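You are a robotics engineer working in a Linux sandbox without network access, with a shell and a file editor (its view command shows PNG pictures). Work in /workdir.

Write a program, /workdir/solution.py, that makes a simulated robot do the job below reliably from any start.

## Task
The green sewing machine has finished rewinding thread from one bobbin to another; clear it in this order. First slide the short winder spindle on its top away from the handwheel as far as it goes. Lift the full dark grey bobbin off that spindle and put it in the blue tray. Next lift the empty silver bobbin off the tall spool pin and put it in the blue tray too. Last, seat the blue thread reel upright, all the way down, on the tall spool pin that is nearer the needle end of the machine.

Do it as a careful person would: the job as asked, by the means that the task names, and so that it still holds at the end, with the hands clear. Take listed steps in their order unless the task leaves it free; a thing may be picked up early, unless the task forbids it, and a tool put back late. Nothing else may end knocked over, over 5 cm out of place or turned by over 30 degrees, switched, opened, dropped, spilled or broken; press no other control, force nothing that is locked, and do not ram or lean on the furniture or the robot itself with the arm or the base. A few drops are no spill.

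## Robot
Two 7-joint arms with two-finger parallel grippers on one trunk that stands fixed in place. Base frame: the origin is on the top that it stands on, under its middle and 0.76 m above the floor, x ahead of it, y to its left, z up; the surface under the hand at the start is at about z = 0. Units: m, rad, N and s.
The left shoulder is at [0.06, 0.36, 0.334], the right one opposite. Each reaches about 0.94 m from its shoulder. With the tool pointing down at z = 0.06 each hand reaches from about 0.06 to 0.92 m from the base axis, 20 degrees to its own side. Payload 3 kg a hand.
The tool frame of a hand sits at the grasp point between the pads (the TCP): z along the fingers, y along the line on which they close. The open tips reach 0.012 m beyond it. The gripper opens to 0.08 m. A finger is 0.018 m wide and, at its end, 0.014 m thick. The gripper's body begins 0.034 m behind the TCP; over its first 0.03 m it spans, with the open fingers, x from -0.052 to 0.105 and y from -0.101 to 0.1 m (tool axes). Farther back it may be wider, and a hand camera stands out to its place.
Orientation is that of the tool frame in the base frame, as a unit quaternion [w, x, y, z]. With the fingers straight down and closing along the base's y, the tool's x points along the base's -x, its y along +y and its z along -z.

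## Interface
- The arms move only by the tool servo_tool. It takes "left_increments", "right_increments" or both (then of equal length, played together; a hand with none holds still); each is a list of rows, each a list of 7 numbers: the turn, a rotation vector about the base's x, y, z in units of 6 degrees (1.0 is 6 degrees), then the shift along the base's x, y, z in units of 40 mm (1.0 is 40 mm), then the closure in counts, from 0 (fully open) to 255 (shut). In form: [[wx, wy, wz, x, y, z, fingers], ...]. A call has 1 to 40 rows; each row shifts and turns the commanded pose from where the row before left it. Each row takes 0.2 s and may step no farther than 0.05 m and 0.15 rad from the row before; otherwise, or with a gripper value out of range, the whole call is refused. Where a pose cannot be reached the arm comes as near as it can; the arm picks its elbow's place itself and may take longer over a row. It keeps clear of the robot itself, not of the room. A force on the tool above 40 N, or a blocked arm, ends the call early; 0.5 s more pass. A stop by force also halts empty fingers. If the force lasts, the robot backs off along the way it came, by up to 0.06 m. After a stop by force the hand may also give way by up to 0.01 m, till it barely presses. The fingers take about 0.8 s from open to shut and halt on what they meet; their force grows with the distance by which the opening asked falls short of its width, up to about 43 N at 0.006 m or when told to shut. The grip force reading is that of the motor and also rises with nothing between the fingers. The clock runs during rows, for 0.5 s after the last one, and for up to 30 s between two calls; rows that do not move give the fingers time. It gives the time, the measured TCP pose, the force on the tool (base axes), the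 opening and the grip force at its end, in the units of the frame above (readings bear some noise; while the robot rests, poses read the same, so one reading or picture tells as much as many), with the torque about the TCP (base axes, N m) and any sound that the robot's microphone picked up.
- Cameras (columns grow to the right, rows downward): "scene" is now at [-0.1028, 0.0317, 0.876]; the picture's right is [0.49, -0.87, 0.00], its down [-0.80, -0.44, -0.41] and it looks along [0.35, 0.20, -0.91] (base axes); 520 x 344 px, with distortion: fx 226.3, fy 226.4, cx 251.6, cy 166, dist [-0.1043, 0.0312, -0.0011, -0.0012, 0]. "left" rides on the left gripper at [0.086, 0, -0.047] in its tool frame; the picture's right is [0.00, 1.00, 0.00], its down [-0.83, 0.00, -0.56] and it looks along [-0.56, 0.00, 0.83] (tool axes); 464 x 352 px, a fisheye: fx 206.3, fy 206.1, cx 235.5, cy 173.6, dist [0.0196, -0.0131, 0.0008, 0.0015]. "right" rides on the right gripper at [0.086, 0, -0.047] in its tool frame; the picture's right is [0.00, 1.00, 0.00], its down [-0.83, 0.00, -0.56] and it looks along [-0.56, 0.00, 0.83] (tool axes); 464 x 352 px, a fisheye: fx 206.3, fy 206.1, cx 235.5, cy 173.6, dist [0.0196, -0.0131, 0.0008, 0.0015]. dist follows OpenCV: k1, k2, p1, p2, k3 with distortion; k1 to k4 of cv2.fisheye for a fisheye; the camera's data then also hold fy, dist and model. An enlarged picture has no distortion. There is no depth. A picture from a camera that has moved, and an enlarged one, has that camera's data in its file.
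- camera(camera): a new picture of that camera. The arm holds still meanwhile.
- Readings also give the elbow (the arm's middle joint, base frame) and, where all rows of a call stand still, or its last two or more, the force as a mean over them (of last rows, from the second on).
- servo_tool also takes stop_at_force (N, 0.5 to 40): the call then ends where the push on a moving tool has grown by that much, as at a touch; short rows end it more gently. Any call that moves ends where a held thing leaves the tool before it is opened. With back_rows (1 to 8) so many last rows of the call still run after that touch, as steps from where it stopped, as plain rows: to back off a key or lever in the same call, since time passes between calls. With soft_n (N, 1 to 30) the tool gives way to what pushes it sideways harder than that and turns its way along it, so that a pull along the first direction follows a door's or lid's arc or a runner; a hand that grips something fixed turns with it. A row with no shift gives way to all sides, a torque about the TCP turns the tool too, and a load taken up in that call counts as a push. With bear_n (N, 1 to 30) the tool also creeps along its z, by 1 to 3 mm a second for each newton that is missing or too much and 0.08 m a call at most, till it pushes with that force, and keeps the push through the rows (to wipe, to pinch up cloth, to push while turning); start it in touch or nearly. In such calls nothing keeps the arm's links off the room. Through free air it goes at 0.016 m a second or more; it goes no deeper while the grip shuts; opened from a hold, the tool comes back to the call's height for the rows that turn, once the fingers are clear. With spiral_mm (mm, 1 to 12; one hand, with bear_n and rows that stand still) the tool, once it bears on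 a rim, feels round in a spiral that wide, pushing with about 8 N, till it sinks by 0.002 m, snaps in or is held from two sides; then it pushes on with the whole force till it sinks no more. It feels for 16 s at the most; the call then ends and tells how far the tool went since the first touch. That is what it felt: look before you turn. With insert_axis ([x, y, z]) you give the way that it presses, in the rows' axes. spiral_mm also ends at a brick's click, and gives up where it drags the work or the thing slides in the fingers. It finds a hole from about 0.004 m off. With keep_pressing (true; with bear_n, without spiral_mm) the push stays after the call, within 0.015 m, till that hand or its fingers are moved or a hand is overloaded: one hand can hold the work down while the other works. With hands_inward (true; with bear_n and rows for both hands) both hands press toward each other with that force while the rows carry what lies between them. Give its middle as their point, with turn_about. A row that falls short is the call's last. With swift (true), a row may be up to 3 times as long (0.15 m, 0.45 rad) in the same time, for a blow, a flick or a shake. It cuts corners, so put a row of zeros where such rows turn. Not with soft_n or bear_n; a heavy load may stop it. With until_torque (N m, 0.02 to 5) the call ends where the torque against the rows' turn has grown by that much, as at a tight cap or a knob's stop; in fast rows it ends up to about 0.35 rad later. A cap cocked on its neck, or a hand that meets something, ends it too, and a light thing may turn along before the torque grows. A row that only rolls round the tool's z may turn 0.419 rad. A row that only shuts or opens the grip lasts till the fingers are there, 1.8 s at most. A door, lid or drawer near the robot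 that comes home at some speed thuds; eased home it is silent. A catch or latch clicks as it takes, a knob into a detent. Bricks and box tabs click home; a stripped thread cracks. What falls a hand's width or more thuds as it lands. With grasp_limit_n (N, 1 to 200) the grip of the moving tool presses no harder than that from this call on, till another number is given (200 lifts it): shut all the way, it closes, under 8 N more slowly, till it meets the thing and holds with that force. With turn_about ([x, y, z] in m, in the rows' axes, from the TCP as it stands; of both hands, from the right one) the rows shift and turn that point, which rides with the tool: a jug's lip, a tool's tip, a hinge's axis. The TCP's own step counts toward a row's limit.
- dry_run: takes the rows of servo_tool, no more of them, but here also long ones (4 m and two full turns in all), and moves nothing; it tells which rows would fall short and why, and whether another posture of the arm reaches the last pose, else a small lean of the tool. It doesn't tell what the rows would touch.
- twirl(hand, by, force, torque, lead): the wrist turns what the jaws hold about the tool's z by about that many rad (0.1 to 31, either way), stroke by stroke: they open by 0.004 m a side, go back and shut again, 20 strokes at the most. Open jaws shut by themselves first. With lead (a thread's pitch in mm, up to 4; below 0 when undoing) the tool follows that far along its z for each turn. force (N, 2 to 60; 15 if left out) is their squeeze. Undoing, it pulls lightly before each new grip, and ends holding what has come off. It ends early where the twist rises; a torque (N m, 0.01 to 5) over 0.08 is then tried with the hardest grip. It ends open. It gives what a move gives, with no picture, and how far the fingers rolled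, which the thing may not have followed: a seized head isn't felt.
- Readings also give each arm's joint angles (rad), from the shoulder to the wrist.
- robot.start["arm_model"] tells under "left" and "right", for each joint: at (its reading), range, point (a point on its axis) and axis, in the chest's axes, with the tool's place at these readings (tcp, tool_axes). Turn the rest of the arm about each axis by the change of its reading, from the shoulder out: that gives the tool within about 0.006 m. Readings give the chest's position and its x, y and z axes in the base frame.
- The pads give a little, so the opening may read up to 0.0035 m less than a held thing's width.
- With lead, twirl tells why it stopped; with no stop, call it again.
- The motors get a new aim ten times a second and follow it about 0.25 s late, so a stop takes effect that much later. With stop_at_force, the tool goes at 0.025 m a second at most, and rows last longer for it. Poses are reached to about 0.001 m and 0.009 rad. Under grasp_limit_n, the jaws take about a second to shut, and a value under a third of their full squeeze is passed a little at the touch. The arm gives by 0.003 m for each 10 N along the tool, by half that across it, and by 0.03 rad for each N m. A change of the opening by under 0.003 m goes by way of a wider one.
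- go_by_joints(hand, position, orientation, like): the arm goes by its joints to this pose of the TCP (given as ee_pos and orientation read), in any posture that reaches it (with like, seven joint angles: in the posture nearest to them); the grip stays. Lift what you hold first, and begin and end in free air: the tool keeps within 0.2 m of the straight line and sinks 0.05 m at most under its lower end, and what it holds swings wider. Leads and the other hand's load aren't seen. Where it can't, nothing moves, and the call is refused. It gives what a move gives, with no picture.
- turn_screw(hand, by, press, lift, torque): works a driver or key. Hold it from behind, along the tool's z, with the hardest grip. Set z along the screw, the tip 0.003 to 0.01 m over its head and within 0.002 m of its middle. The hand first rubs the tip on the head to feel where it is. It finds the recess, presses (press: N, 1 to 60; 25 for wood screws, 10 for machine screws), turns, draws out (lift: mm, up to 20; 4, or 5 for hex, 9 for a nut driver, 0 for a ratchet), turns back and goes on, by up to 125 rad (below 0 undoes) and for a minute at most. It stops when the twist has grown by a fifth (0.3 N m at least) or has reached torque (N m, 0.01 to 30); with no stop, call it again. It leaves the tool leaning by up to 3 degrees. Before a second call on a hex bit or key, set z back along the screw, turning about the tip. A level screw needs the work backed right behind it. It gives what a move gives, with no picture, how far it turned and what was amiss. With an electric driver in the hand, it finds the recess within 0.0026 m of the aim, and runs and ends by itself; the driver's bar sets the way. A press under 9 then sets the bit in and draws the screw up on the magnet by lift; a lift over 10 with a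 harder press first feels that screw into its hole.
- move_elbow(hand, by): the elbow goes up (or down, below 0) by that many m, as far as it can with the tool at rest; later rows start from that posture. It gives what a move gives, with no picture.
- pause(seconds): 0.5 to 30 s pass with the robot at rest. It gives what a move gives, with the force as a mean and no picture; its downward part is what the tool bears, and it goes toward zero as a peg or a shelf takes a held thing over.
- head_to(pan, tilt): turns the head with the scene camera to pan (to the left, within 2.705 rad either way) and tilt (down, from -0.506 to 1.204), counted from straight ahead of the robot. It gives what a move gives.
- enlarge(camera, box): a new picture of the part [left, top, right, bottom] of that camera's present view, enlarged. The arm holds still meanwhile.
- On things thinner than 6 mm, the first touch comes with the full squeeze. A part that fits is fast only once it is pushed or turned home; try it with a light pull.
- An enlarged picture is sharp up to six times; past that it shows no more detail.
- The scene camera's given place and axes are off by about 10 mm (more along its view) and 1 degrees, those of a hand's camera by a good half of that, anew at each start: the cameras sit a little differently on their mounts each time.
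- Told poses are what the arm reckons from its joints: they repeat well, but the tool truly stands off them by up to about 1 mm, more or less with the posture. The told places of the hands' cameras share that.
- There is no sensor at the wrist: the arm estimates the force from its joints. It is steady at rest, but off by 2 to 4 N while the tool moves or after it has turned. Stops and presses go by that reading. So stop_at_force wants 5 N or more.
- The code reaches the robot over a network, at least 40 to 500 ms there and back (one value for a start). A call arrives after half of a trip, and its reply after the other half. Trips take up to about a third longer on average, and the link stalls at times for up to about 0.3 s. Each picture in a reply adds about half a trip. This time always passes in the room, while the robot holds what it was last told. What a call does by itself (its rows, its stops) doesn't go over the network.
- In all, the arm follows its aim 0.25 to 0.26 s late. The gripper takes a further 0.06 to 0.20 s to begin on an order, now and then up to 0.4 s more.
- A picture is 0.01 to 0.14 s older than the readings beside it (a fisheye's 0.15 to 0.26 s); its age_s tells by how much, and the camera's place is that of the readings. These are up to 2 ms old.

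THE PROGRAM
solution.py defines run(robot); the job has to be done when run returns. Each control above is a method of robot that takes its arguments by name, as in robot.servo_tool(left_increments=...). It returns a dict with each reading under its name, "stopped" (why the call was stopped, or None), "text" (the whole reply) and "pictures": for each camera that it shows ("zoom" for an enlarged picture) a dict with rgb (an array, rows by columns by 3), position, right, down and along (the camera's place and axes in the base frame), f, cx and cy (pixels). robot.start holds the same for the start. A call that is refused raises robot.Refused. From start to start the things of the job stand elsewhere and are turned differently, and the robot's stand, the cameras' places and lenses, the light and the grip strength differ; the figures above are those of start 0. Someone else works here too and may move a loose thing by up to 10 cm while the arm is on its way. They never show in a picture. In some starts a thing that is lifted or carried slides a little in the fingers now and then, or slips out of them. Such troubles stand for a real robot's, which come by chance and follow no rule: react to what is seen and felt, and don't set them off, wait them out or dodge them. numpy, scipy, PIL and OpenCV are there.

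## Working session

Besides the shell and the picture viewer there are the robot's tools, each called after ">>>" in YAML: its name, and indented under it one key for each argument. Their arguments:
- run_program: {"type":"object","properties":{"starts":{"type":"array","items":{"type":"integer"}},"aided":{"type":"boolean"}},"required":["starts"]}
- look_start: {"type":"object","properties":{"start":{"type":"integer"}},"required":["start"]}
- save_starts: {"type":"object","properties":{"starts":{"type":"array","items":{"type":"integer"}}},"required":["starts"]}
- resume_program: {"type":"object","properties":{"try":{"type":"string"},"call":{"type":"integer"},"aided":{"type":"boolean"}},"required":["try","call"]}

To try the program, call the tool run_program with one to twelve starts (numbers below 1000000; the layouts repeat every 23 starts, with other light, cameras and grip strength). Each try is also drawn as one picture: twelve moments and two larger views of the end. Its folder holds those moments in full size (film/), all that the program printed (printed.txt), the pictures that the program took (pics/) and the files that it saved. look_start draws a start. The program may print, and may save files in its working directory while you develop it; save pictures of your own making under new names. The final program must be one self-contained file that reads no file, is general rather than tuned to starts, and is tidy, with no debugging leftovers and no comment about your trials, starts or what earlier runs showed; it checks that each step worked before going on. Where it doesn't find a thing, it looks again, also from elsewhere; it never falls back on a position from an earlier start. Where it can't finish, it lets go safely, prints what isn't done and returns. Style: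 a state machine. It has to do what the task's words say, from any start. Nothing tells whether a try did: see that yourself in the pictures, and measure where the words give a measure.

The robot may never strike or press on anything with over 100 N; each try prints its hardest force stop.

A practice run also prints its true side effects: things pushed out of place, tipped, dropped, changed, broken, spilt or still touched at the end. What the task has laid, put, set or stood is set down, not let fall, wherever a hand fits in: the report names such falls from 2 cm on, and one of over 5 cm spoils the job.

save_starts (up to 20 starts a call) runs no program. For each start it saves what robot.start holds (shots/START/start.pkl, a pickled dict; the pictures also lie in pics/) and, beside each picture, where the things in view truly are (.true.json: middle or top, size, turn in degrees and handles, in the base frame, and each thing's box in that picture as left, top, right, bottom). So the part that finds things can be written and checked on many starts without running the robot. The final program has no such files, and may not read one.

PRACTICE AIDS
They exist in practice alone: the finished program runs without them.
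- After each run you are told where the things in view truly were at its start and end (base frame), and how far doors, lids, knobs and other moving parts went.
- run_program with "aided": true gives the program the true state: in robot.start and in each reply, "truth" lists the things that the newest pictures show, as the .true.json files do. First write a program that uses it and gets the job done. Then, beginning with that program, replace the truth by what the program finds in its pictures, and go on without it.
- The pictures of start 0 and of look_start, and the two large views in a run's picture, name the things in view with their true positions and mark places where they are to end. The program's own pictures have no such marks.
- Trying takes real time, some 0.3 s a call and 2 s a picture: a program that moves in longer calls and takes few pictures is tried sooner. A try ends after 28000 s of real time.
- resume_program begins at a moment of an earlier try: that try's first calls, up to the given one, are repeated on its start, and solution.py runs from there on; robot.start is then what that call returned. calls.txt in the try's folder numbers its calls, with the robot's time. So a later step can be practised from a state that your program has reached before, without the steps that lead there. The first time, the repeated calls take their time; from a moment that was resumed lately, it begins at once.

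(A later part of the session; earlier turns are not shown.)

```bash
cd /workdir && ls && wc -l src/* dev/* && cat src/a_head.py src/c_robot.py
```

```text
__pycache__
dev
pics
runs
shots
solution.py
src
start0
view
    92 src/a_head.py
   286 src/b_plan.py
   181 src/c_robot.py
   300 src/e_job.py
    62 dev/aid.py
    19 dev/e1.py
    32 dev/e2.py
    22 dev/e3.py
    52 dev/e4.py
    31 dev/e5.py
    21 dev/emu.py
    28 dev/kin.py
    45 dev/lib.py
    26 dev/meas.py
     3 dev/mk.sh
    13 dev/mont.py
    13 dev/o0
    11 dev/o1
    18 dev/off.py
    95 dev/p1.out
    81 dev/p1.py
    25 dev/p2.py
    21 dev/p3.py
   283 dev/probe_rec.pkl
    36 dev/sph.py
    21 dev/spot.py
    11 dev/stub.py
    18 dev/t1.py
     8 dev/t2.py
    16 dev/t3.py
    31 dev/t4.py
     8 dev/t5.py
     4 dev/t6.py
     9 dev/t7.py
     8 dev/t8.py
    13 dev/truth.py
  1943 total
"""Clears the sewing machine after rewinding.

The winder spindle is slid to its stop, the full and the empty bobbin go into the tray, and the thread reel is
seated on the spool pin at the needle end. The job is a state machine (class Job); each state checks its result.
Lengths are in metres; a hand's attitude is given as a yaw and a lean in degrees (see attitude).
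"""
from dataclasses import dataclass

import cv2
import numpy as np
from scipy.optimize import least_squares
from scipy.spatial.transform import Rotation

UP = np.array([0.0, 0.0, 1.0])

# The machine, in its own frame: the origin on the table under the spool pin at the needle end, x toward its back,
# y from the handwheel toward the needle.
DECK_Z = 0.278
SEAT_Z = 0.279
SEAT_RADIUS = 0.012
PIN_TOP_Z = 0.343
PIN_RADIUS = 0.00275
NEEDLE_PIN = np.array([0.0, 0.0, 0.0])
WHEEL_PIN = np.array([0.0, -0.125, 0.0])
WINDER_ENGAGED = np.array([-0.028, -0.173, 0.0])
WINDER_TRAVEL = 0.011
WINDER_SEAT_Z = 0.281
MACHINE_BOXES = [
    ((-0.096, -0.218, 0.0), (0.050, 0.187, 0.066)),
    ((-0.074, -0.206, 0.0), (0.028, 0.187, 0.282)),
    ((-0.100, -0.196, 0.09), (-0.070, -0.095, 0.17)),
    ((-0.086, -0.140, 0.19), (-0.070, 0.120, 0.27)),
    ((-0.058, -0.228, 0.18), (0.018, -0.200, 0.258)),
    ((-0.045, 0.060, 0.27), (0.010, 0.120, 0.302)),
    ((0.000, -0.250, 0.0), (0.042, -0.210, 0.05)),
]

BOBBIN_RADIUS = 0.01025
BOBBIN_HEIGHT = 0.012
REEL_RADIUS = 0.0145
REEL_HEIGHT = 0.056
TRAY_HALF = np.array([0.040, 0.057])
TRAY_FLOOR_Z = 0.003
TRAY_RIM_Z = 0.022

GRIP_N = 35


class Setback(Exception):
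    """A step did not work out; the text says what was seen or felt."""


class Slip(Setback):
    """A held thing has left the fingers."""


class Refusal(Setback):
    """The robot refused a call and did not move."""


def unit(v):
    return v / np.linalg.norm(v, axis=-1, keepdims=True)


def at_height(point, z):
    return np.array([point[0], point[1], z])


def attitude(yaw, lean):
    """Tool axes with the jaws closing level. At yaw 0 they close along y and the hand leans toward +x,
    its camera uppermost."""
    angles = np.stack(np.broadcast_arrays(yaw, lean), axis=-1)
    return Rotation.from_euler("ZY", angles, degrees=True).as_matrix() @ np.diag([-1.0, 1.0, -1.0])


@dataclass
class Frame:
    """Where a thing stands on the table: an origin and a turn about z in degrees."""
    x: float
    y: float
    yaw: float

    @property
    def axes(self):
        c, s = np.cos(np.radians(self.yaw)), np.sin(np.radians(self.yaw))
        return np.array([[c, -s, 0.0], [s, c, 0.0], [0.0, 0.0, 1.0]])

    def outward(self, points):
        return np.asarray(points) @ self.axes.T + (self.x, self.y, 0.0)

    def inward(self, points):
        return (np.asarray(points) - (self.x, self.y, 0.0)) @ self.axes


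# ---------------------------------------------------------------- cameras and arms

class Picture:
    """A picture with the place of its camera; rows of `axes` are its right, its down and its line of sight."""

    def __init__(self, data, position, axes):
        self.data, self.position, self.axes = data, position, axes
        self.rgb = np.asarray(data["rgb"], np.float32)

    def pixels(self, points):
        x, y, z = np.moveaxis((np.asarray(points) - self.position) @ self.axes.T, -1, 0)
        data, off_axis = self.data, np.maximum(np.hypot(x, y), 1e-9)
        if data.get("model") == "fisheye":
            angle = np.arctan2(off_axis, z)
            scale = angle * np.polyval([*data["dist"][::-1], 1.0], angle ** 2) / off_axis
            x, y = x * scale, y * scale
        else:
            z = np.maximum(z, 0.4 * off_axis)
            x, y = x / z, y / z
            if "dist" in data:
                k1, k2, p1, p2, k3 = data["dist"]
                square = x * x + y * y
                scale = np.polyval([k3, k2, k1, 1.0], square)
                x, y = (x * scale + 2 * p1 * x * y + p2 * (square + 2 * x * x),
                        y * scale + 2 * p2 * x * y + p1 * (square + 2 * y * y))
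        return np.stack([data["f"] * x + data["cx"], data.get("fy", data["f"]) * y + data["cy"]], axis=-1)


class Link:
    """The robot, with its newest readings."""

    def __init__(self, robot):
        self.robot, self.readings = robot, dict(robot.start)

    def call(self, name, **arguments):
        try:
            reply = getattr(self.robot, name)(**arguments)
        except self.robot.Refused as refusal:
            raise Refusal(f"{name} was refused: {refusal}") from None
        self.readings.update(reply)
        return reply


class Camera:
    """One camera. `error` is how it sits off its told place: a turn and a shift in its own axes."""

    def __init__(self, link, name):
        self.link, self.name, self.error = link, name, np.zeros(6)
        self.lens = link.readings["pictures"][name]

    @staticmethod
    def told(data):
        return np.array(data["position"]), np.array([data["right"], data["down"], data["along"]])

    def place(self):
        return self.told(self.lens)

    def picture(self, data):
        position, axes = self.told(data)
        return Picture(data, position + self.error[3:] @ axes, Rotation.from_rotvec(self.error[:3]).as_matrix() @ axes)

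    def wide(self):
        self.lens = self.link.call("camera", camera=self.name)["pictures"][self.name]
        return self.picture(self.lens)

    def zoom(self, point, span):
        """An enlarged picture that shows what lies within `span` of the point."""
        view = Picture(self.lens, *self.place())
        size = np.array(view.rgb.shape[1::-1])
        half = np.clip(view.data["f"] * span / np.linalg.norm(point - view.position), size[0] / 12, size[1] / 2 - 1)
        half = np.array([half, half]) if self.name != "scene" else half * size / size[1]
        middle = np.clip(view.pixels(point), half, size - half)
        box = [int(edge) for edge in np.r_[middle - half, middle + half]]
        return self.picture(self.link.call("enlarge", camera=self.name, box=box)["pictures"]["zoom"])


class HandCamera(Camera):
    def __init__(self, arm):
        super().__init__(arm.link, arm.side)
        position, axes = self.told(self.lens)
        self.arm, self.mount, self.mount_axes = arm, (position - arm.position) @ arm.axes, axes @ arm.axes
        self.calibrated = False

    def place(self):
        return self.arm.position + self.arm.axes @ self.mount, self.mount_axes @ self.arm.axes.T


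class Arm:
    """An arm with its hand. `load` names what the fingers hold."""

    def __init__(self, link, side):
        self.link, self.side, self.closure, self.load = link, side, 0, None
        self.chain = Chain(link.readings, side)
        self.camera = HandCamera(self)

    def reading(self, name):
        return np.array(self.link.readings[f"{self.side}_{name}"])

    @property
    def position(self):
        return self.reading("ee_pos")

    @property
    def axes(self):
        return Rotation.from_quat(np.roll(self.reading("orientation"), -1)).as_matrix()

    @property
    def joints(self):
        return self.reading("joint angles")

    @property
    def opening(self):
        return float(self.reading("gripper_width"))

    def increments(self, rows):
        return {f"{self.side}_increments": [[*map(float, np.degrees(row[:3]) / 6), *map(float, row[3:] / 0.04),
                                             self.closure] for row in rows]}

    def can_shift(self, way):
        reply = self.link.call("dry_run", **self.increments([np.r_[0, 0, 0, way / 16]] * 16))
        return "fall short" not in reply["text"]

    def servo(self, rows, **options):
        """Plays rows of a turn and a shift. Tells whether a touch ended them early."""
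        reply = self.link.call("servo_tool", **self.increments(rows), **options)
        self.check_load()
        if any("out of reach" in key for key in reply):
            raise Setback(f"the {self.side} hand fell short of its aim")
        return bool(reply["stopped"])

    def check_load(self):
        if self.load and self.opening < 0.007:
            load, self.load = self.load, None
            raise Slip(f"the {load} is no longer between the fingers")

    def shift(self, way, step=0.02, turn=np.zeros(3), **options):
        count = int(np.clip(np.ceil(max(np.linalg.norm(way) / step, np.linalg.norm(turn) / 0.08)), 1, 39))
        return self.servo([np.r_[turn, way] / count] * count + [np.zeros(6)], **options)

    def move(self, position, axes, step=0.02, **options):
        return self.shift(position - self.position, step, Rotation.from_matrix(axes @ self.axes.T).as_rotvec(),
                          **options)

    def glide(self, position, axes, step=0.02):
        """A straight move through what should be free air."""
        if self.move(position, axes, step):
            raise Setback(f"the {self.side} hand met something on its way")

    def open(self, width):
        self.load, self.closure = None, int(round(255 * (1 - width / 0.08)))
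        self.servo([np.zeros(6)])

    def grip(self, name, least, most):
        self.closure = 255
        self.servo([np.zeros(6)], grasp_limit_n=GRIP_N)
        if not least <= self.opening <= most:
            raise Setback(f"the fingers closed to {self.opening:.4f} m, which is not the {name}")
        self.load = name

    def travel(self, goal):
        """A straight move of the joints toward the goal, as far as the tool's path is nearly straight too.
        Where that is refused, the servo covers a short piece of the way. Tells whether the goal was reached."""
        postures = np.linspace(self.joints, goal, 17)
        places, axes = self.chain.tool_pose(postures)
        ends = [end for end in range(1, 17) if rod_distance(places[:end], places[0], places[end] + 1e-6).max() < 0.04]
        # With the upper arm upright the first and third joints share an axis, and a pose doesn't fix their angles.
        end = max(ends, key=lambda end: (end == 16 or abs(postures[end, 1]) > 0.12, end))
        try:
            reply = self.link.call("go_by_joints", hand=self.side, position=places[end].tolist(),
                                   orientation=np.roll(Rotation.from_matrix(axes[end]).as_quat(), 1).tolist(),
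                                   like=postures[end].tolist())
        except Refusal:
            end = max(1, min(end, int(16 * 0.35 / np.abs(goal - self.joints).max())))
            self.glide(places[end], axes[end])
        else:
            self.check_load()
            if reply["stopped"]:
                raise Setback(f"the {self.side} arm was stopped: {reply['stopped']}")
        return end == 16
```

```bash
cd /workdir && cat src/b_plan.py
```

```text
# ---------------------------------------------------------------- the robot's shape, and ways round the things

# Balls that cover the right arm's links: link, place from the shoulder at zero joint angles, radius.
LINK_BALLS = np.array([
    (1, 0, -.075, 0, .058), (1, 0, -.03, 0, .058), (1, 0, -.03, -.07, .06), (1, 0, 0, -.12, .06),
    (1, 0, 0, -.17, .06), (2, 0, .03, 0, .058), (2, 0, .075, 0, .058), (2, 0, .04, .07, .06), (2, 0, 0, .12, .06),
    (2, 0, 0, .17, .06), (3, 0, 0, .216, .06), (3, .02, .01, .256, .06), (3, .0825, .06, .316, .055),
    (3, .0825, .02, .316, .055), (4, .0825, -.02, .316, .055), (4, .0825, -.06, .316, .055),
    (4, .01, -.01, .376, .058), (4, 0, 0, .411, .058), (5, 0, 0, .48, .058), (5, 0, .04, .52, .045),
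    (5, 0, .075, .56, .036), (5, 0, .085, .6, .036), (5, 0, .09, .645, .042), (5, 0, .08, .7, .054),
    (5, 0, .04, .7, .052), (6, 0, -.005, .7, .052), (6, -.045, 0, .69, .052), (6, -.088, 0, .665, .048),
    (6, -.088, 0, .71, .048), (6, -.088, 0, .745, .047), (7, -.088, 0, .775, .047)])
# Balls that cover the hand without its fingers, in the tool frame: body, wrist, cable, camera, rear box.
HAND_BALLS = np.array(
    [(0, y, -.052, .018) for y in np.linspace(-.084, .084, 9)]
    + [(0, y, -.088, .023) for y in np.linspace(-.08, .08, 7)]
    + [(0, side * .066, -.126, .025) for side in (-1, 1)] + [(0, side * .09, -.115, .015) for side in (-1, 1)]
    + [(0, 0, -.105, .034), (.093, 0, -.058, .02), (.065, 0, -.08, .012)]
    + [(-.04, y, z, .017) for y in (-.01, .01) for z in (-.065, -.087)])
# Space left to the other things on the table (machine frame), and to all things until the machine is found.
CLUTTER_BOXES = [((-0.27, -1.0, 0.0), (0.5, -0.6, 0.2)), ((0.14, -1.0, 0.0), (0.5, 1.0, 0.14)),
                 ((-0.3, 0.2, 0.0), (0.5, 1.0, 0.1))]
UNSEEN_BOX = ((0.2, -1.0, 0.0), (1.0, 1.0, 0.37))
JOINT_MARGIN = 0.1
ROOMY = 0.025
JOINT_MOVE_ROOM = 0.03


def box_distance(points, low, high):
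    return np.linalg.norm(np.maximum(0.0, np.maximum(low - points, points - high)), axis=-1)


def rod_distance(points, start, end):
    span = np.subtract(end, start)
    along = np.clip((points - start) @ span / (span @ span), 0.0, 1.0)
    return np.linalg.norm(points - start - along[..., None] * span, axis=-1)


def ball_gap(centres, radii, other_centres, other_radii):
    """The least gap between two sets of balls, for each of a batch of postures."""
    square = ((centres ** 2).sum(-1)[..., None] + (other_centres ** 2).sum(-1)[..., None, :]
              - 2 * centres @ np.swapaxes(other_centres, -1, -2))
    return (np.sqrt(np.maximum(square, 0.0)) - radii[:, None] - other_radii).min(axis=(-1, -2))


class Chain:
    """Kinematics of one arm. Every method takes a batch of postures."""

    def __init__(self, start, side):
        model = start["arm_model"][side]
        chest, axes = np.array(start["chest position"]), np.array(start["chest axes"])
        self.rest = np.array(model["at"])
        self.low, self.high = np.array(model["range"]).T
        self.points = np.array(model["point"]) @ axes + chest
        self.axes = unit(np.array(model["axis"]) @ axes)
        self.tcp = np.array(model["tcp"]) @ axes + chest
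        self.tool = Rotation.from_matrix((np.array(model["tool_axes"]) @ axes).T).as_matrix()
        self.shoulder = self.points[0]
        self.crosses = np.cross(np.eye(3), self.axes[:, None, :])
        self.ball_link = LINK_BALLS[:, 0].astype(int) - 1
        upright = LINK_BALLS[:, 1:4] * (1, -1 if side == "left" else 1, 1) + self.shoulder
        turns, shifts = self.links(np.zeros((1, 7)))
        self.ball_rest = np.einsum("kji,kj->ki", turns[0, self.ball_link], upright - shifts[0, self.ball_link])

    def links(self, q):
        """How far each link has turned and shifted from where the model has it."""
        turns, shifts = np.empty((len(q), 7, 3, 3)), np.empty((len(q), 7, 3))
        turn, shift = np.eye(3)[None], np.zeros((1, 3))
        for i, cross in enumerate(self.crosses):
            angle = (q[:, i] - self.rest[i])[:, None, None]
            joint = np.eye(3) + np.sin(angle) * cross + (1 - np.cos(angle)) * (cross @ cross)
            shift = shift + (turn @ (self.points[i] - joint @ self.points[i])[..., None])[..., 0]
            turn = turn @ joint
            turns[:, i], shifts[:, i] = turn, shift
        return turns, shifts

    def tool_pose(self, q):
        turns, shifts = self.links(q)
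        return turns[:, 6] @ self.tcp + shifts[:, 6], turns[:, 6] @ self.tool

    def solve(self, q, position, axes, steps, bounded=False):
        """Least-norm steps toward a tool pose, as the servo takes them. Gives the postures and which arrived."""
        for step in range(steps + 1):
            turns, shifts = self.links(q)
            tcp = turns[:, 6] @ self.tcp + shifts[:, 6]
            twist = Rotation.from_matrix(axes @ np.swapaxes(turns[:, 6] @ self.tool, 1, 2)).as_rotvec()
            error = np.hstack([position - tcp, twist])
            if step == steps:
                break
            joint_axes = (turns @ self.axes[..., None])[..., 0]
            joint_points = (turns @ self.points[..., None])[..., 0] + shifts
            jacobian = np.concatenate([np.cross(joint_axes, tcp[:, None] - joint_points), joint_axes], axis=2)
            pull = np.linalg.solve(np.swapaxes(jacobian, 1, 2) @ jacobian + 1e-4 * np.eye(6), error[..., None])
            q = q + np.clip((jacobian @ pull)[..., 0], -0.5, 0.5)
            if bounded:
                q = np.clip(q, self.low + JOINT_MARGIN, self.high - JOINT_MARGIN)
        return q, np.abs(error * (1, 1, 1, 0.2, 0.2, 0.2)).max(axis=1) < 0.001

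    def slack(self, q):
        return np.minimum(q - self.low, self.high - q).min(axis=1)

    def balls(self, q, tool_balls):
        """Centres and radii of the balls of the links, followed by those that ride with the tool."""
        turns, shifts = self.links(q)
        links = (turns[:, self.ball_link] @ self.ball_rest[..., None])[..., 0] + shifts[:, self.ball_link]
        tcp = turns[:, 6] @ self.tcp + shifts[:, 6]
        riding = tool_balls[:, :3] @ np.swapaxes(turns[:, 6] @ self.tool, 1, 2) + tcp[:, None]
        return np.concatenate([links, riding], axis=1), np.r_[LINK_BALLS[:, 4], tool_balls[:, 3]]


def finger_balls(opening):
    return np.array([(0, side * (opening / 2 + out), z, radius) for side in (-1, 1)
                     for out, z, radius in ((0.007, 0.003, 0.012), (0.01, -0.01, 0.012), (0.017, -0.025, 0.014))])


@dataclass
class Reach:
    """A way to work at a place: the hand's attitude there, the posture above it, and the room on the way down."""
    place: np.ndarray
    yaw: float
    lean: float
    rise: float
    entry: np.ndarray
    room: float

    @property
    def axes(self):
        return attitude(self.yaw, self.lean)


def choices(places, yaws, leans):
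    """Every combination of a TCP place, a yaw and a lean, as rows of five numbers."""
    return np.array([(*place, yaw, lean) for place in np.atleast_2d(places) for yaw in yaws for lean in leans])


class Planner:
    """Finds postures and joint paths for one arm that keep clear of the robot and of the things known."""

    def __init__(self, chain, tool_balls, other_chain, other_balls, machine, tray, reel):
        self.chain, self.tool_balls = chain, np.vstack([HAND_BALLS, tool_balls])
        self.feet = [at_height(c.shoulder, 0.0) for c in (chain, other_chain)]
        self.other_balls, self.machine, self.tray, self.reel = other_balls, machine, tray, reel
        self.random = np.random.default_rng()

    def room(self, q):
        """For each posture, the least gap to anything; negative where it touches or nears a joint's end."""
        centres, radii = self.chain.balls(q, self.tool_balls)
        trunk, wrist = np.searchsorted(self.chain.ball_link, (2, 4))
        points, sizes = centres[:, trunk:], radii[trunk:]
        gaps = [2 * (points[..., 2] - sizes) + sizes - 0.02,
                box_distance(points, (-0.14, -0.035, 0.06), (0.072, 0.035, 0.115)),
                rod_distance(points, (0, 0, 0), (0, 0, 0.03)) - 0.056,
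                rod_distance(points, (0.005, 0, 0.11), (-0.135, 0, 0.87)) - 0.026,
                np.linalg.norm(points - (-0.12, 0, 0.9), axis=-1) - 0.11]
        for foot in self.feet:
            gaps.append(box_distance(points - foot, (-0.155, -0.096, 0.0), (0.03, 0.096, 0.022)))
            gaps.append(box_distance(points - foot, (-0.135, -0.072, 0.0), (0.0, 0.072, 0.1)))
            gaps.append(rod_distance(points - foot, (0, 0, -0.05), (0, 0, 0.17)) - 0.093)
        if self.machine:
            local = self.machine.inward(points)
            gaps += [box_distance(local, low, high) for low, high in MACHINE_BOXES + CLUTTER_BOXES]
            gaps += [rod_distance(local, pin, pin + PIN_TOP_Z * UP) for pin in (NEEDLE_PIN, WHEEL_PIN)]
        else:
            gaps.append(box_distance(points, *UNSEEN_BOX))
        if self.tray:
            gaps.append(box_distance(self.tray.inward(points), np.r_[-TRAY_HALF, 0], np.r_[TRAY_HALF, TRAY_RIM_Z])
                        + 0.01)
        if self.reel is not None:
            gaps.append(rod_distance(points, at_height(self.reel, 0.0), at_height(self.reel, REEL_HEIGHT - 0.008))
                        - REEL_RADIUS - 0.003)
        return np.min([(np.min(gaps, axis=0) - sizes).min(axis=1),
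                       ball_gap(centres[:, wrist:], radii[wrist:], centres[:, :trunk], radii[:trunk]) - 0.005,
                       ball_gap(points, sizes, *self.other_balls) - 0.018,
                       0.2 * (self.chain.slack(q) - JOINT_MARGIN / 2)], axis=0)

    def follow(self, q, position, axes, way):
        """The postures in which a straight servo move by `way` ends, and the least room along it."""
        room = self.room(q)
        steps = max(1, int(np.ceil(np.linalg.norm(way) / 0.02)))
        for share in np.linspace(0, 1, steps + 1)[1:]:
            q, arrived = self.chain.solve(q, position + share * way, axes, 2)
            room = np.minimum(room, np.where(arrived, self.room(q), -1.0))
        return q, room

    def reaches(self, now, options, rise, bonus=0.0, yaw_play=0.0):
        """Ways to come straight down by `rise` to one of the options (see choices), the best first.
        Random postures are tried, and the best of them varied."""
        chain, random = self.chain, self.random
        count = int(np.clip(8 * len(options), 200, 1800))
        tried = np.c_[options, np.broadcast_to(bonus, len(options))][random.integers(len(options), size=count)]
        q = random.uniform((-0.6, -0.7, -1.0, 1.4, -2.4, 0.2, -3.3), (2.0, 0.9, 1.2, 2.8, 2.4, 2.2, 1.8), (count, 7))
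        q[::3, :6] = now[:6]
        kept = np.empty((0, 22))
        for search in range(5):
            places, axes = tried[:, :3], attitude(tried[:, 3], tried[:, 4])
            q, good = chain.solve(q, places, axes, 14 if search == 0 else 6, bounded=True)
            good &= (self.room(q) > -0.015) & (q[:, 1] > -1.0) & (np.abs(q[:, 2]) < 1.6)
            if good.any():
                entry, room = self.follow(q[good], places[good], axes[good], rise * UP)
                merit = (np.minimum(room, ROOMY) + 0.01 * np.minimum(chain.slack(q[good]), 0.5) + tried[good, 5]
                         - 0.003 * np.linalg.norm(entry - now, axis=1))
                kept = np.vstack([kept, np.c_[merit, room, tried[good], q[good], entry]])
                kept = kept[np.argsort(-kept[:, 0])]
                _, firsts = np.unique(np.round(kept[:, 8:15] / 0.3), axis=0, return_index=True)
                kept = kept[np.sort(firsts)[:60]]
            if not len(kept):
                return []
            parents = kept[(len(kept) * random.random(count // 5) ** 2).astype(int)]
            tried, q = parents[:, 2:8], parents[:, 8:15] + random.normal(0, 0.25, (len(parents), 7))
            tried[:, 3] += random.normal(0, yaw_play, len(parents))
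        return [Reach(row[2:5], row[5], row[6], rise, row[15:], row[1]) for row in kept]

    def way_up(self, q):
        """How far the hand should rise from this posture to have room for a joint move, and the posture there."""
        position, axes = self.chain.tool_pose(q[None])
        best = self.room(q[None])[0], 0.0, q
        least = min(best[0], 0.008) - 0.004
        for height in np.arange(0.02, 0.29, 0.02):
            if best[0] >= JOINT_MOVE_ROOM + 0.003:
                break
            (q,), arrived = self.chain.solve(q[None], position + height * UP, axes, 3)
            room = self.room(q[None])[0]
            if not arrived[0] or room < least:
                break
            if room > best[0] + 0.002:
                best = room, height, q
        return best[1:]

    def free(self, start, end, margin):
        shares = np.linspace(0, 1, 2 + int(np.abs(end - start).max() / 0.02))[1:, None]
        return self.room(start + shares * (end - start)).min() >= margin

    def margin(self, start, goal):
        return min(JOINT_MOVE_ROOM, self.room(np.array([start, goal])).min() - 0.003)

    def path(self, start, goal):
        """Postures from start to goal, joined by straight joint moves that keep clear; None if none is found."""
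        margin = self.margin(start, goal)
        if self.free(start, goal, margin):
            return [goal]
        trees = [[(start, None)], [(goal, None)]]
        low = np.maximum(np.minimum(start, goal) - 0.9, self.chain.low + JOINT_MARGIN)
        high = np.minimum(np.maximum(start, goal) + 0.9, self.chain.high - JOINT_MARGIN)
        for attempt in range(1200):
            growing, other = trees[attempt % 2], trees[1 - attempt % 2]
            tip = self.grow(growing, self.random.uniform(low, high), margin, 1)
            met = tip and self.grow(other, tip[0], margin, 20)
            if met and np.allclose(met[0], tip[0]):
                halves = [[], []]
                for half, node in zip(halves, (met, tip) if attempt % 2 else (tip, met)):
                    while node:
                        half.append(node[0])
                        node = node[1]
                return self.shorten(halves[0][::-1] + halves[1][1:], margin)[1:]
        return None

    def grow(self, tree, target, margin, steps):
        node = tree[np.argmin(np.linalg.norm([q for q, _ in tree] - target, axis=1))]
        newest = None
        for _ in range(steps):
            distance = np.linalg.norm(target - node[0])
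            q = node[0] + (target - node[0]) * min(1.0, 0.35 / max(distance, 1e-9))
            if not self.free(node[0], q, margin):
                break
            newest = node = (q, node)
            tree.append(node)
            if distance <= 0.35:
                break
        return newest

    def shorten(self, path, margin):
        """Drops the corners that aren't needed and pulls the rest toward the straight way."""
        for _ in range(6):
            i = 0
            while i < len(path) - 2:
                j = next(j for j in range(len(path) - 1, i, -1) if j == i + 1 or self.free(path[i], path[j], margin))
                path = path[:i + 1] + path[j:]
                i += 1
            for i in range(1, len(path) - 1):
                for joints in list(np.eye(7)) + [np.ones(7)]:
                    q = path[i] + 0.4 * joints * ((path[i - 1] + path[i + 1]) / 2 - path[i])
                    if self.free(path[i - 1], q, margin) and self.free(q, path[i + 1], margin):
                        path[i] = q
        return path
```

```bash
cd /workdir && cat src/e_job.py dev/aid.py dev/stub.py dev/mk.sh
```

```text
# ---------------------------------------------------------------- the job

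HOME = {"left": np.array([-1.45, 0.2, 1.15, 1.6, -0.2, 1.6, 0.0]),
        "right": np.array([0.0, -0.3, 0.0, 1.8, 0.0, 1.6, 0.0])}
ALL_YAWS = np.arange(-180, 180, 10)
OVERHEAD_LEAN = 34
BOBBIN_LEAN = 40
BOBBIN_GRIP_Z = 0.017
REEL_GRIP_Z = 0.044
SEATING_LEANS = (15, 25, 35, 45)
FETCHING_LEANS = (-15, 0, 15, 30, 45, 60, 70)
LEAST_ROOM = 0.003
MOST_SETBACKS = 14


class Job:
    """The state machine. A state is a method that returns the next state, or raises Setback."""

    def __init__(self, robot):
        self.link = Link(robot)
        self.left, self.right = Arm(self.link, "left"), Arm(self.link, "right")
        self.scene = Camera(self.link, "scene")
        self.machine = self.tray = self.reel = None
        self.scene_offset = np.zeros(3)
        self.to_do = ["slide the winder spindle", "put the full bobbin in the tray",
                      "put the empty bobbin in the tray", "seat the thread reel"]
        self.setbacks = 0
        self.grip_lean = self.grip_height = self.load_balls = None

    def run(self):
        state = self.survey
        while state:
            note(state.__name__, self)
            try:
                state = state()
            except Setback as setback:
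                print(f"{state.__name__}: {setback}")
                self.setbacks += 1
                state = None

    # ------------------------------------------------------------ getting about

    def planner(self, arm, opening=None, mind_load=False, mind_reel=True):
        """A planner for what is known now. Without an opening it leaves the fingers out of account."""
        other = self.right if arm is self.left else self.left
        centres, radii = other.chain.balls(other.joints[None], np.vstack([HAND_BALLS, finger_balls(0.08)]))
        riding = np.empty((0, 4)) if opening is None else finger_balls(opening)
        if arm.load and mind_load:
            riding = np.vstack([riding, self.load_balls])
        return Planner(arm.chain, riding, other.chain, (centres[0], radii), self.machine, self.tray,
                       self.reel if mind_reel else None)

    def go_to_posture(self, arm, goal):
        """Rises into roomy space, and goes by the joints to the goal or above it. Tells whether a way was found."""
        if np.abs(arm.joints - goal).max() < 0.05:
            return True
        planner = self.planner(arm, arm.opening, mind_load=True)
        (rise, start), (_, goal) = planner.way_up(arm.joints), planner.way_up(goal)
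        path = planner.path(start, goal)
        note(f"up {rise:.2f} margin {planner.margin(start, goal):.3f} path {path and len(path)}", self)
        if path and rise:
            arm.glide(arm.position + rise * UP, arm.axes)
        for _ in range(25):
            if path and not planner.free(arm.joints, path[0], planner.margin(arm.joints, goal) - 0.005):
                path = planner.path(arm.joints, goal)
            if not path:
                break
            if arm.travel(path[0]):
                path.pop(0)
                if not path:
                    return True
        return False

    def go_home(self, arm):
        if not self.go_to_posture(arm, HOME[arm.side]):
            raise Setback(f"no clear way home for the {arm.side} arm")

    def approach(self, arm, reaches, tries=4):
        """Brings the hand above the place of the first of the reaches that proves workable; gives it, or None."""
        tried = []
        for reach in reaches:
            if len(tried) == tries:
                break
            if reach.room < LEAST_ROOM or any(np.abs(reach.entry - other).max() < 0.5 for other in tried):
                continue
            tried.append(reach.entry)
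            if self.go_to_posture(arm, reach.entry) and arm.can_shift(reach.place - arm.position):
                arm.glide(reach.place + reach.rise * UP, reach.axes)
                note(f"reach {arm.side} yaw {reach.yaw:.0f} lean {reach.lean} room {reach.room:.3f} {np.round(reach.entry, 2)}", self)
                return reach
            note(f"no good: {arm.side} yaw {reach.yaw:.0f} lean {reach.lean} room {reach.room:.3f} {np.round(reach.entry, 2)}", self)
        return None

    def must_approach(self, arm, reaches):
        reach = self.approach(arm, reaches)
        if not reach:
            raise Setback(f"no clear way to the place for the {arm.side} arm")
        return reach

    def over_machine(self, place, yaw, lean, rise):
        """Brings the left hand `rise` above a place given in the machine's frame."""
        options = choices(self.machine.outward(place), [self.machine.yaw + yaw], [lean])
        return self.must_approach(self.left, self.planner(self.left).reaches(self.left.joints, options, rise))

    # ------------------------------------------------------------ looking

    def calibrate(self, arm):
        """Finds how the hand's camera really sits, from a picture of the shut fingers."""
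        if not arm.camera.calibrated:
            arm.open(0.0)
            arm.camera.error = np.zeros(6)
            arm.camera.error = mount_error(tag("fingers", arm.camera.zoom(arm.position, 0.024)), arm.position, arm.axes)
            arm.camera.calibrated = True

    def scan_table(self):
        """Finds the tray and the reel with the scene camera."""
        picture = tag("table", self.scene.zoom(np.array([0.17, 0.07, 0.0]), 0.32))
        self.tray = find_tray(picture, None)
        self.reel = find_reel(picture, None)

    def survey(self):
        self.link.call("head_to", pan=0.3, tilt=1.2)
        self.go_home(self.right)
        self.go_home(self.left)
        middle = machine_middle(tag("room", self.scene.wide()))
        self.scan_table()
        options = choices(at_height(middle, 0.46) + (0.045, 0.0, 0.0), [0], [OVERHEAD_LEAN])
        self.must_approach(self.left, self.planner(self.left, 0.08).reaches(self.left.joints, options, 0.0))
        self.machine = find_deck(tag("deck", self.left.camera.wide()), middle)
        axes = attitude(self.machine.yaw, OVERHEAD_LEAN)
        self.left.glide(self.machine.outward((-0.06, -0.06, 0.385)), axes, 0.03)
        self.calibrate(self.left)
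        self.left.open(0.08)
        self.left.glide(self.machine.outward((0.025, -0.085, 0.39)), axes, 0.03)
        tag("over", self.left.camera.wide())
        for pin in (NEEDLE_PIN, WHEEL_PIN, WINDER_ENGAGED):
            tag("mark", self.left.camera.zoom(self.machine.outward(pin + SEAT_Z * UP), 0.04))
        return self.slide_winder

    # ------------------------------------------------------------ the bobbins

    def grip_seated_bobbin(self, name, seat, yaw, rise):
        """Takes hold of the bobbin at `seat` (machine frame); gives where its foot was seen."""
        arm = self.left
        arm.open(0.04)
        reach = self.over_machine(seat + BOBBIN_GRIP_Z * UP, yaw, BOBBIN_LEAN, rise)
        foot = self.machine.outward(seat)
        for height in (rise, 0.02):
            arm.glide(foot + (BOBBIN_GRIP_Z + height) * UP, reach.axes)
            foot = find_seated_bobbin(tag(name, arm.camera.zoom(foot + 0.012 * UP, 0.032)), foot)
        if arm.move(foot + BOBBIN_GRIP_Z * UP, reach.axes, 0.005, stop_at_force=10):
            raise Setback(f"the fingers met something above the {name}")
        arm.grip(name, 0.016, 0.023)
        self.grip_lean, self.grip_height = BOBBIN_LEAN, BOBBIN_GRIP_Z
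        self.load_balls = np.array([(*(-0.011 * UP @ reach.axes), 0.013)])
        return foot

    def slide_winder(self):
        arm, away = self.left, self.machine.axes[:, 1]
        foot = self.grip_seated_bobbin("full bobbin", WINDER_ENGAGED + WINDER_SEAT_Z * UP, -90, 0.07)
        start = arm.position
        stopped = arm.shift((WINDER_TRAVEL + 0.003) * away, 0.0015, stop_at_force=7)
        note(f"slid {arm.position - start} stopped {stopped}", self)
        arm.shift((WINDER_TRAVEL + 0.0005 - (arm.position - start) @ away) * away)
        note(f"relaxed {arm.position - start}", self)
        tag("slid", arm.camera.zoom(arm.position, 0.032))
        return self.lift_full_bobbin

    def lift_full_bobbin(self):
        arm = self.left
        if arm.shift(0.025 * UP, 0.005, stop_at_force=15):
            raise Setback("the full bobbin is stuck")
        arm.shift(0.045 * UP)
        tag("lifted", arm.camera.zoom(arm.position - 0.03 * UP, 0.05))
        return self.stow_bobbin

    def lift_empty_bobbin(self):
        arm = self.left
        self.grip_seated_bobbin("empty bobbin", NEEDLE_PIN + SEAT_Z * UP, 0, 0.08)
        if arm.shift(0.08 * UP, 0.005, stop_at_force=15):
            raise Setback("the empty bobbin is stuck")
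        tag("lifted", arm.camera.zoom(arm.position - 0.03 * UP, 0.05))
        return self.stow_bobbin

    def stow_bobbin(self):
        arm, name = self.left, self.left.load
        self.scan_table()
        height = TRAY_FLOOR_Z + self.grip_height
        for rise in (0.11, 0.04, 0.04, 0.04):
            tray = self.tray
            spot = tray.outward((0.0, 0.004 if name == "full bobbin" else 0.033, height))
            yaws = tray.yaw + np.add.outer([-90, 90], [-20, -10, 0, 10, 20]).ravel()
            reaches = self.planner(arm).reaches(arm.joints, choices(spot, yaws, [self.grip_lean]), rise,
                                                -0.0003 * np.abs((yaws - tray.yaw) % 180 - 90))
            reach = self.must_approach(arm, reaches)
            self.tray = find_tray(tag("tray", arm.camera.wide()), tray)
            tag("trayzoom", arm.camera.zoom(tray.outward((0, 0, 0.01)), 0.08))
            if rise < 0.05 and np.hypot(tray.x - self.tray.x, tray.y - self.tray.y) < 0.003:
                break
        arm.glide(spot + 0.015 * UP, reach.axes, 0.01)
        stopped = arm.shift(-0.021 * UP, 0.002, stop_at_force=6)
        note(f"set {stopped} {arm.position - spot}", self)
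        arm.open(0.028)
        arm.shift(0.1 * UP)
        tag("stowed", arm.camera.zoom(tray.outward((0, 0, 0.01)), 0.08))
        return self.lift_empty_bobbin if name == "full bobbin" else self.take_reel

    # ------------------------------------------------------------ the reel

    def reel_reaches(self, arm, leans):
        options = choices(at_height(self.reel, REEL_GRIP_Z), ALL_YAWS, leans)
        return self.planner(arm, 0.046, mind_reel=False).reaches(arm.joints, options, 0.065, yaw_play=5)

    def take_reel(self):
        self.go_home(self.left)
        self.scan_table()
        for least in (0.014, LEAST_ROOM):
            for arm, leans in ((self.left, SEATING_LEANS), (self.left, FETCHING_LEANS), (self.right, FETCHING_LEANS)):
                reaches = [reach for reach in self.reel_reaches(arm, leans) if reach.room >= least]
                reach = self.approach(arm, reaches, 2)
                if reach:
                    break
                self.go_home(arm)
            if reach:
                break
        for _ in range(4):
            self.calibrate(arm)
            arm.open(0.07)
            tag("reelwide", arm.camera.wide())
            self.reel = find_reel(tag("reel", arm.camera.zoom(at_height(self.reel, 0.04), 0.06)), self.reel)
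            if np.linalg.norm((self.reel - reach.place)[:2]) < 0.008:
                break
            reach = self.must_approach(arm, self.reel_reaches(arm, leans))
        arm.open(0.046)
        arm.glide(at_height(self.reel, REEL_GRIP_Z + 0.033), reach.axes)
        self.reel = find_reel(tag("reel", arm.camera.zoom(at_height(self.reel, 0.04), 0.045)), self.reel)
        arm.glide(at_height(self.reel, REEL_GRIP_Z + 0.033), reach.axes)
        if arm.move(at_height(self.reel, REEL_GRIP_Z), reach.axes, 0.005, stop_at_force=8):
            raise Setback("the fingers met something above the reel")
        arm.grip("reel", 0.024, 0.031)
        note("gripped", self)
        self.reel, self.grip_lean, self.grip_height = None, reach.lean, REEL_GRIP_Z
        self.load_balls = np.array([(*(-drop * UP @ reach.axes), 0.018) for drop in (0.0, 0.016, 0.032)])
        arm.shift(0.065 * UP, 0.01)
        tag("heldreel", arm.camera.zoom(arm.position - 0.015 * UP, 0.04))
        self.carrier = arm
        return self.seat_reel if arm is self.left and 15 <= reach.lean <= 45 else self.move_reel

    def move_reel(self):
        arm = self.carrier
        spots = np.array([(x, y, REEL_GRIP_Z) for x in np.arange(0.14, 0.33, 0.02) for y in np.arange(0.0, 0.17, 0.02)])
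        spots = spots[box_distance(self.tray.inward(spots)[:, :2], -TRAY_HALF, TRAY_HALF) > 0.04]
        left = Planner(self.left.chain, finger_balls(0.05), self.right.chain, (np.ones((1, 3)), np.zeros(1)),
                       self.machine, self.tray, None)
        good = left.reaches(HOME["left"], choices(spots, np.arange(-130, 1, 10), SEATING_LEANS), 0.065)
        spots = np.unique([reach.place for reach in good if reach.room > min(good[0].room, 0.025) - 0.003], axis=0)
        reaches = self.planner(arm, 0.05).reaches(arm.joints, choices(spots, ALL_YAWS, [self.grip_lean]), 0.05)
        reach = self.must_approach(arm, reaches)
        tag("heldreel", arm.camera.zoom(arm.position - 0.015 * UP, 0.04))
        arm.glide(reach.place + 0.012 * UP, reach.axes, 0.01)
        stopped = arm.shift(-0.018 * UP, 0.002, stop_at_force=6)
        note(f"set {stopped} {arm.position - reach.place}", self)
        arm.open(0.05)
        arm.shift(0.065 * UP, 0.01)
        self.reel = at_height(reach.place, 0.0)
        self.go_home(arm)
        return self.take_reel

    def seat_reel(self):
        arm = self.left
        seat = NEEDLE_PIN + (SEAT_Z + self.grip_height) * UP
        reach = self.over_machine(seat, 0, self.grip_lean, 0.085)
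        top = self.machine.outward(NEEDLE_PIN + PIN_TOP_Z * UP)
        over = top + (self.grip_height + 0.008) * UP
        arm.glide(over + 0.03 * self.machine.axes[:, 0], reach.axes)
        tag("align", arm.camera.zoom(top + 0.02 * UP + 0.01 * self.machine.axes[:, 0], 0.05))
        tag("alignpin", arm.camera.zoom(top, 0.025))
        tag("heldreel", arm.camera.zoom(arm.position - 0.015 * UP, 0.04))
        foot = held_reel_foot(arm)
        for _ in range(2):
            arm.glide(top + 0.004 * UP - reach.axes @ foot, reach.axes)
        tag("above", arm.camera.zoom(arm.position - 0.03 * UP, 0.05))
        stopped = arm.shift(-0.014 * UP, 0.001, stop_at_force=6)
        note(f"entered {stopped} {arm.position + arm.axes @ foot - top}", self)
        if stopped:
            arm.servo([np.zeros(6)] * 3, bear_n=6, spiral_mm=4, insert_axis=[0, 0, -1])
            note(f"spiral {arm.position + arm.axes @ foot - top}", self)
        stopped = arm.shift((SEAT_Z - 0.004 - (arm.position + arm.axes @ foot)[2]) * UP, 0.003, stop_at_force=8)
        note(f"seated {stopped} {arm.position + arm.axes @ foot - top}", self)
        arm.open(0.05)
        arm.shift(0.07 * UP, 0.01)
        tag("seated", arm.camera.zoom(top - 0.03 * UP, 0.05))
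        self.go_home(arm)
        return None


def run(robot):
    Job(robot).run()


# ---- development aids
import pickle, builtins
_logf = open("log.txt", "w")
def print(*a, **k):
    builtins.print(*a, **k, file=_logf, flush=True)
np.set_printoptions(precision=4, suppress=True, linewidth=170)
TRUTH = {}
LOG = []
JOB = [None]
_call = Link.call
def _learn(reply):
    t = reply.get("truth")
    if t:
        things = t if isinstance(t, list) else t.get("things", [])
        for th in things:
            if th["name"] == "thread reel" and th["centre"][0] > .45 and th["centre"][1] > .5: continue
            if th["name"] == "bobbin" and not TRUTH.get("bobbin") is None and th is not [t for t in things if t["name"] == "bobbin"][0]:
                TRUTH["red bobbin"] = th; continue
            TRUTH[th["name"]] = th
def _call2(self, name, **a):
    try:
        r = _call(self, name, **a)
    except Setback as e:
        print("    REFUSED", e, np.round(a.get("like", 0), 2), self.readings[a.get("hand", "left") + "_joint angles"])
        raise
    _learn(r)
    extra = {k: v for k, v in r.items() if k not in KNOWN and not any(w in k for w in ("mean force", "joints allow", "times; it", "taken", "stopped in row", "every row"))}
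    stop = r.get("stopped")
    if (stop and "as much as was asked" not in stop) or extra:
        print("   ", name, "t", r.get("t"), "stopped", stop, extra)
    if name == "go_by_joints":
        d = np.array(r[a["hand"] + "_joint angles"]) - a["like"]
        if np.abs(d).max() > 0.2: print("    joints off", np.round(a["like"], 2), np.round(d, 2), np.round(a["position"], 3), r[a["hand"] + "_ee_pos"])
    return r
Link.call = _call2
KNOWN = set()
def note(text, job):
    JOB[0] = job
    if not KNOWN:
        KNOWN.update(job.link.robot.start.keys()); KNOWN.update(["truth", "stopped", "text", "pictures"]); _learn(job.link.robot.start)
    r = job.link.readings
    print(f"[{r['t']}] {text} F{r['left_ft_force']} w{r['left_gripper_width']}/{r['right_gripper_width']}")
def tag(name, pic):
    r = JOB[0].link.readings
    d = dict(pic.data); d["rgb"] = cv2.imencode(".png", np.asarray(d["rgb"], np.uint8))[1]
    LOG.append(1)
    pickle.dump(dict(tag=name, data=d, readings={k: v for k, v in r.items() if k != "pictures"}, truth=dict(TRUTH),
                     errors={a.side: a.camera.error for a in (JOB[0].left, JOB[0].right)}), open(f"p{len(LOG):02d}_{name.replace(' ', '')}.pkl", "wb"))
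    return pic
_init = Link.__init__
def _init2(self, robot):
    pics = dict(robot.start.get("pictures", {}))
    last = {}
    for c in ("scene", "left", "right"):
        if c not in pics:
            r = robot.camera(camera=c); pics[c] = r["pictures"][c]; _learn(r)
    if "left_ee_pos" not in robot.start:
        last = robot.pause(seconds=0.5)
    _init(self, robot); self.readings.update(last); self.readings["pictures"] = pics
Link.__init__ = _init2
def mount_error(p, a, b): return np.zeros(6)
def machine_middle(p): return np.array(TRUTH["green sewing machine left spool pin"]["top"]) + (-0.023, -0.01, 0) + np.r_[np.random.normal(0, .015, 2), 0]
def find_deck(p, m): return Frame(*TRUTH["green sewing machine left spool pin"]["top"][:2], 0.0)
def find_tray(p, g):
    t = TRUTH["blue bobbin tray"]; return Frame(*t["top"][:2], t["yaw"] - 90)
def find_reel(p, g):
    t = TRUTH["thread reel"]; print("    reel", t); return at_height(t["centre"], 0)
def find_seated_bobbin(p, foot): return foot
def held_reel_foot(arm):
    t = TRUTH["thread reel"]; print("    held", t, arm.position)
    return (np.array(t["centre"]) - 0.028 * UP - arm.position) @ arm.axes
#!/bin/bash
# usage: mk.sh [extra files]
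cd /workdir; cat src/a_head.py src/b_plan.py src/c_robot.py $(ls src/d_*.py 2>/dev/null) src/e_job.py "$@" > solution.py; python3 -m py_compile solution.py
```

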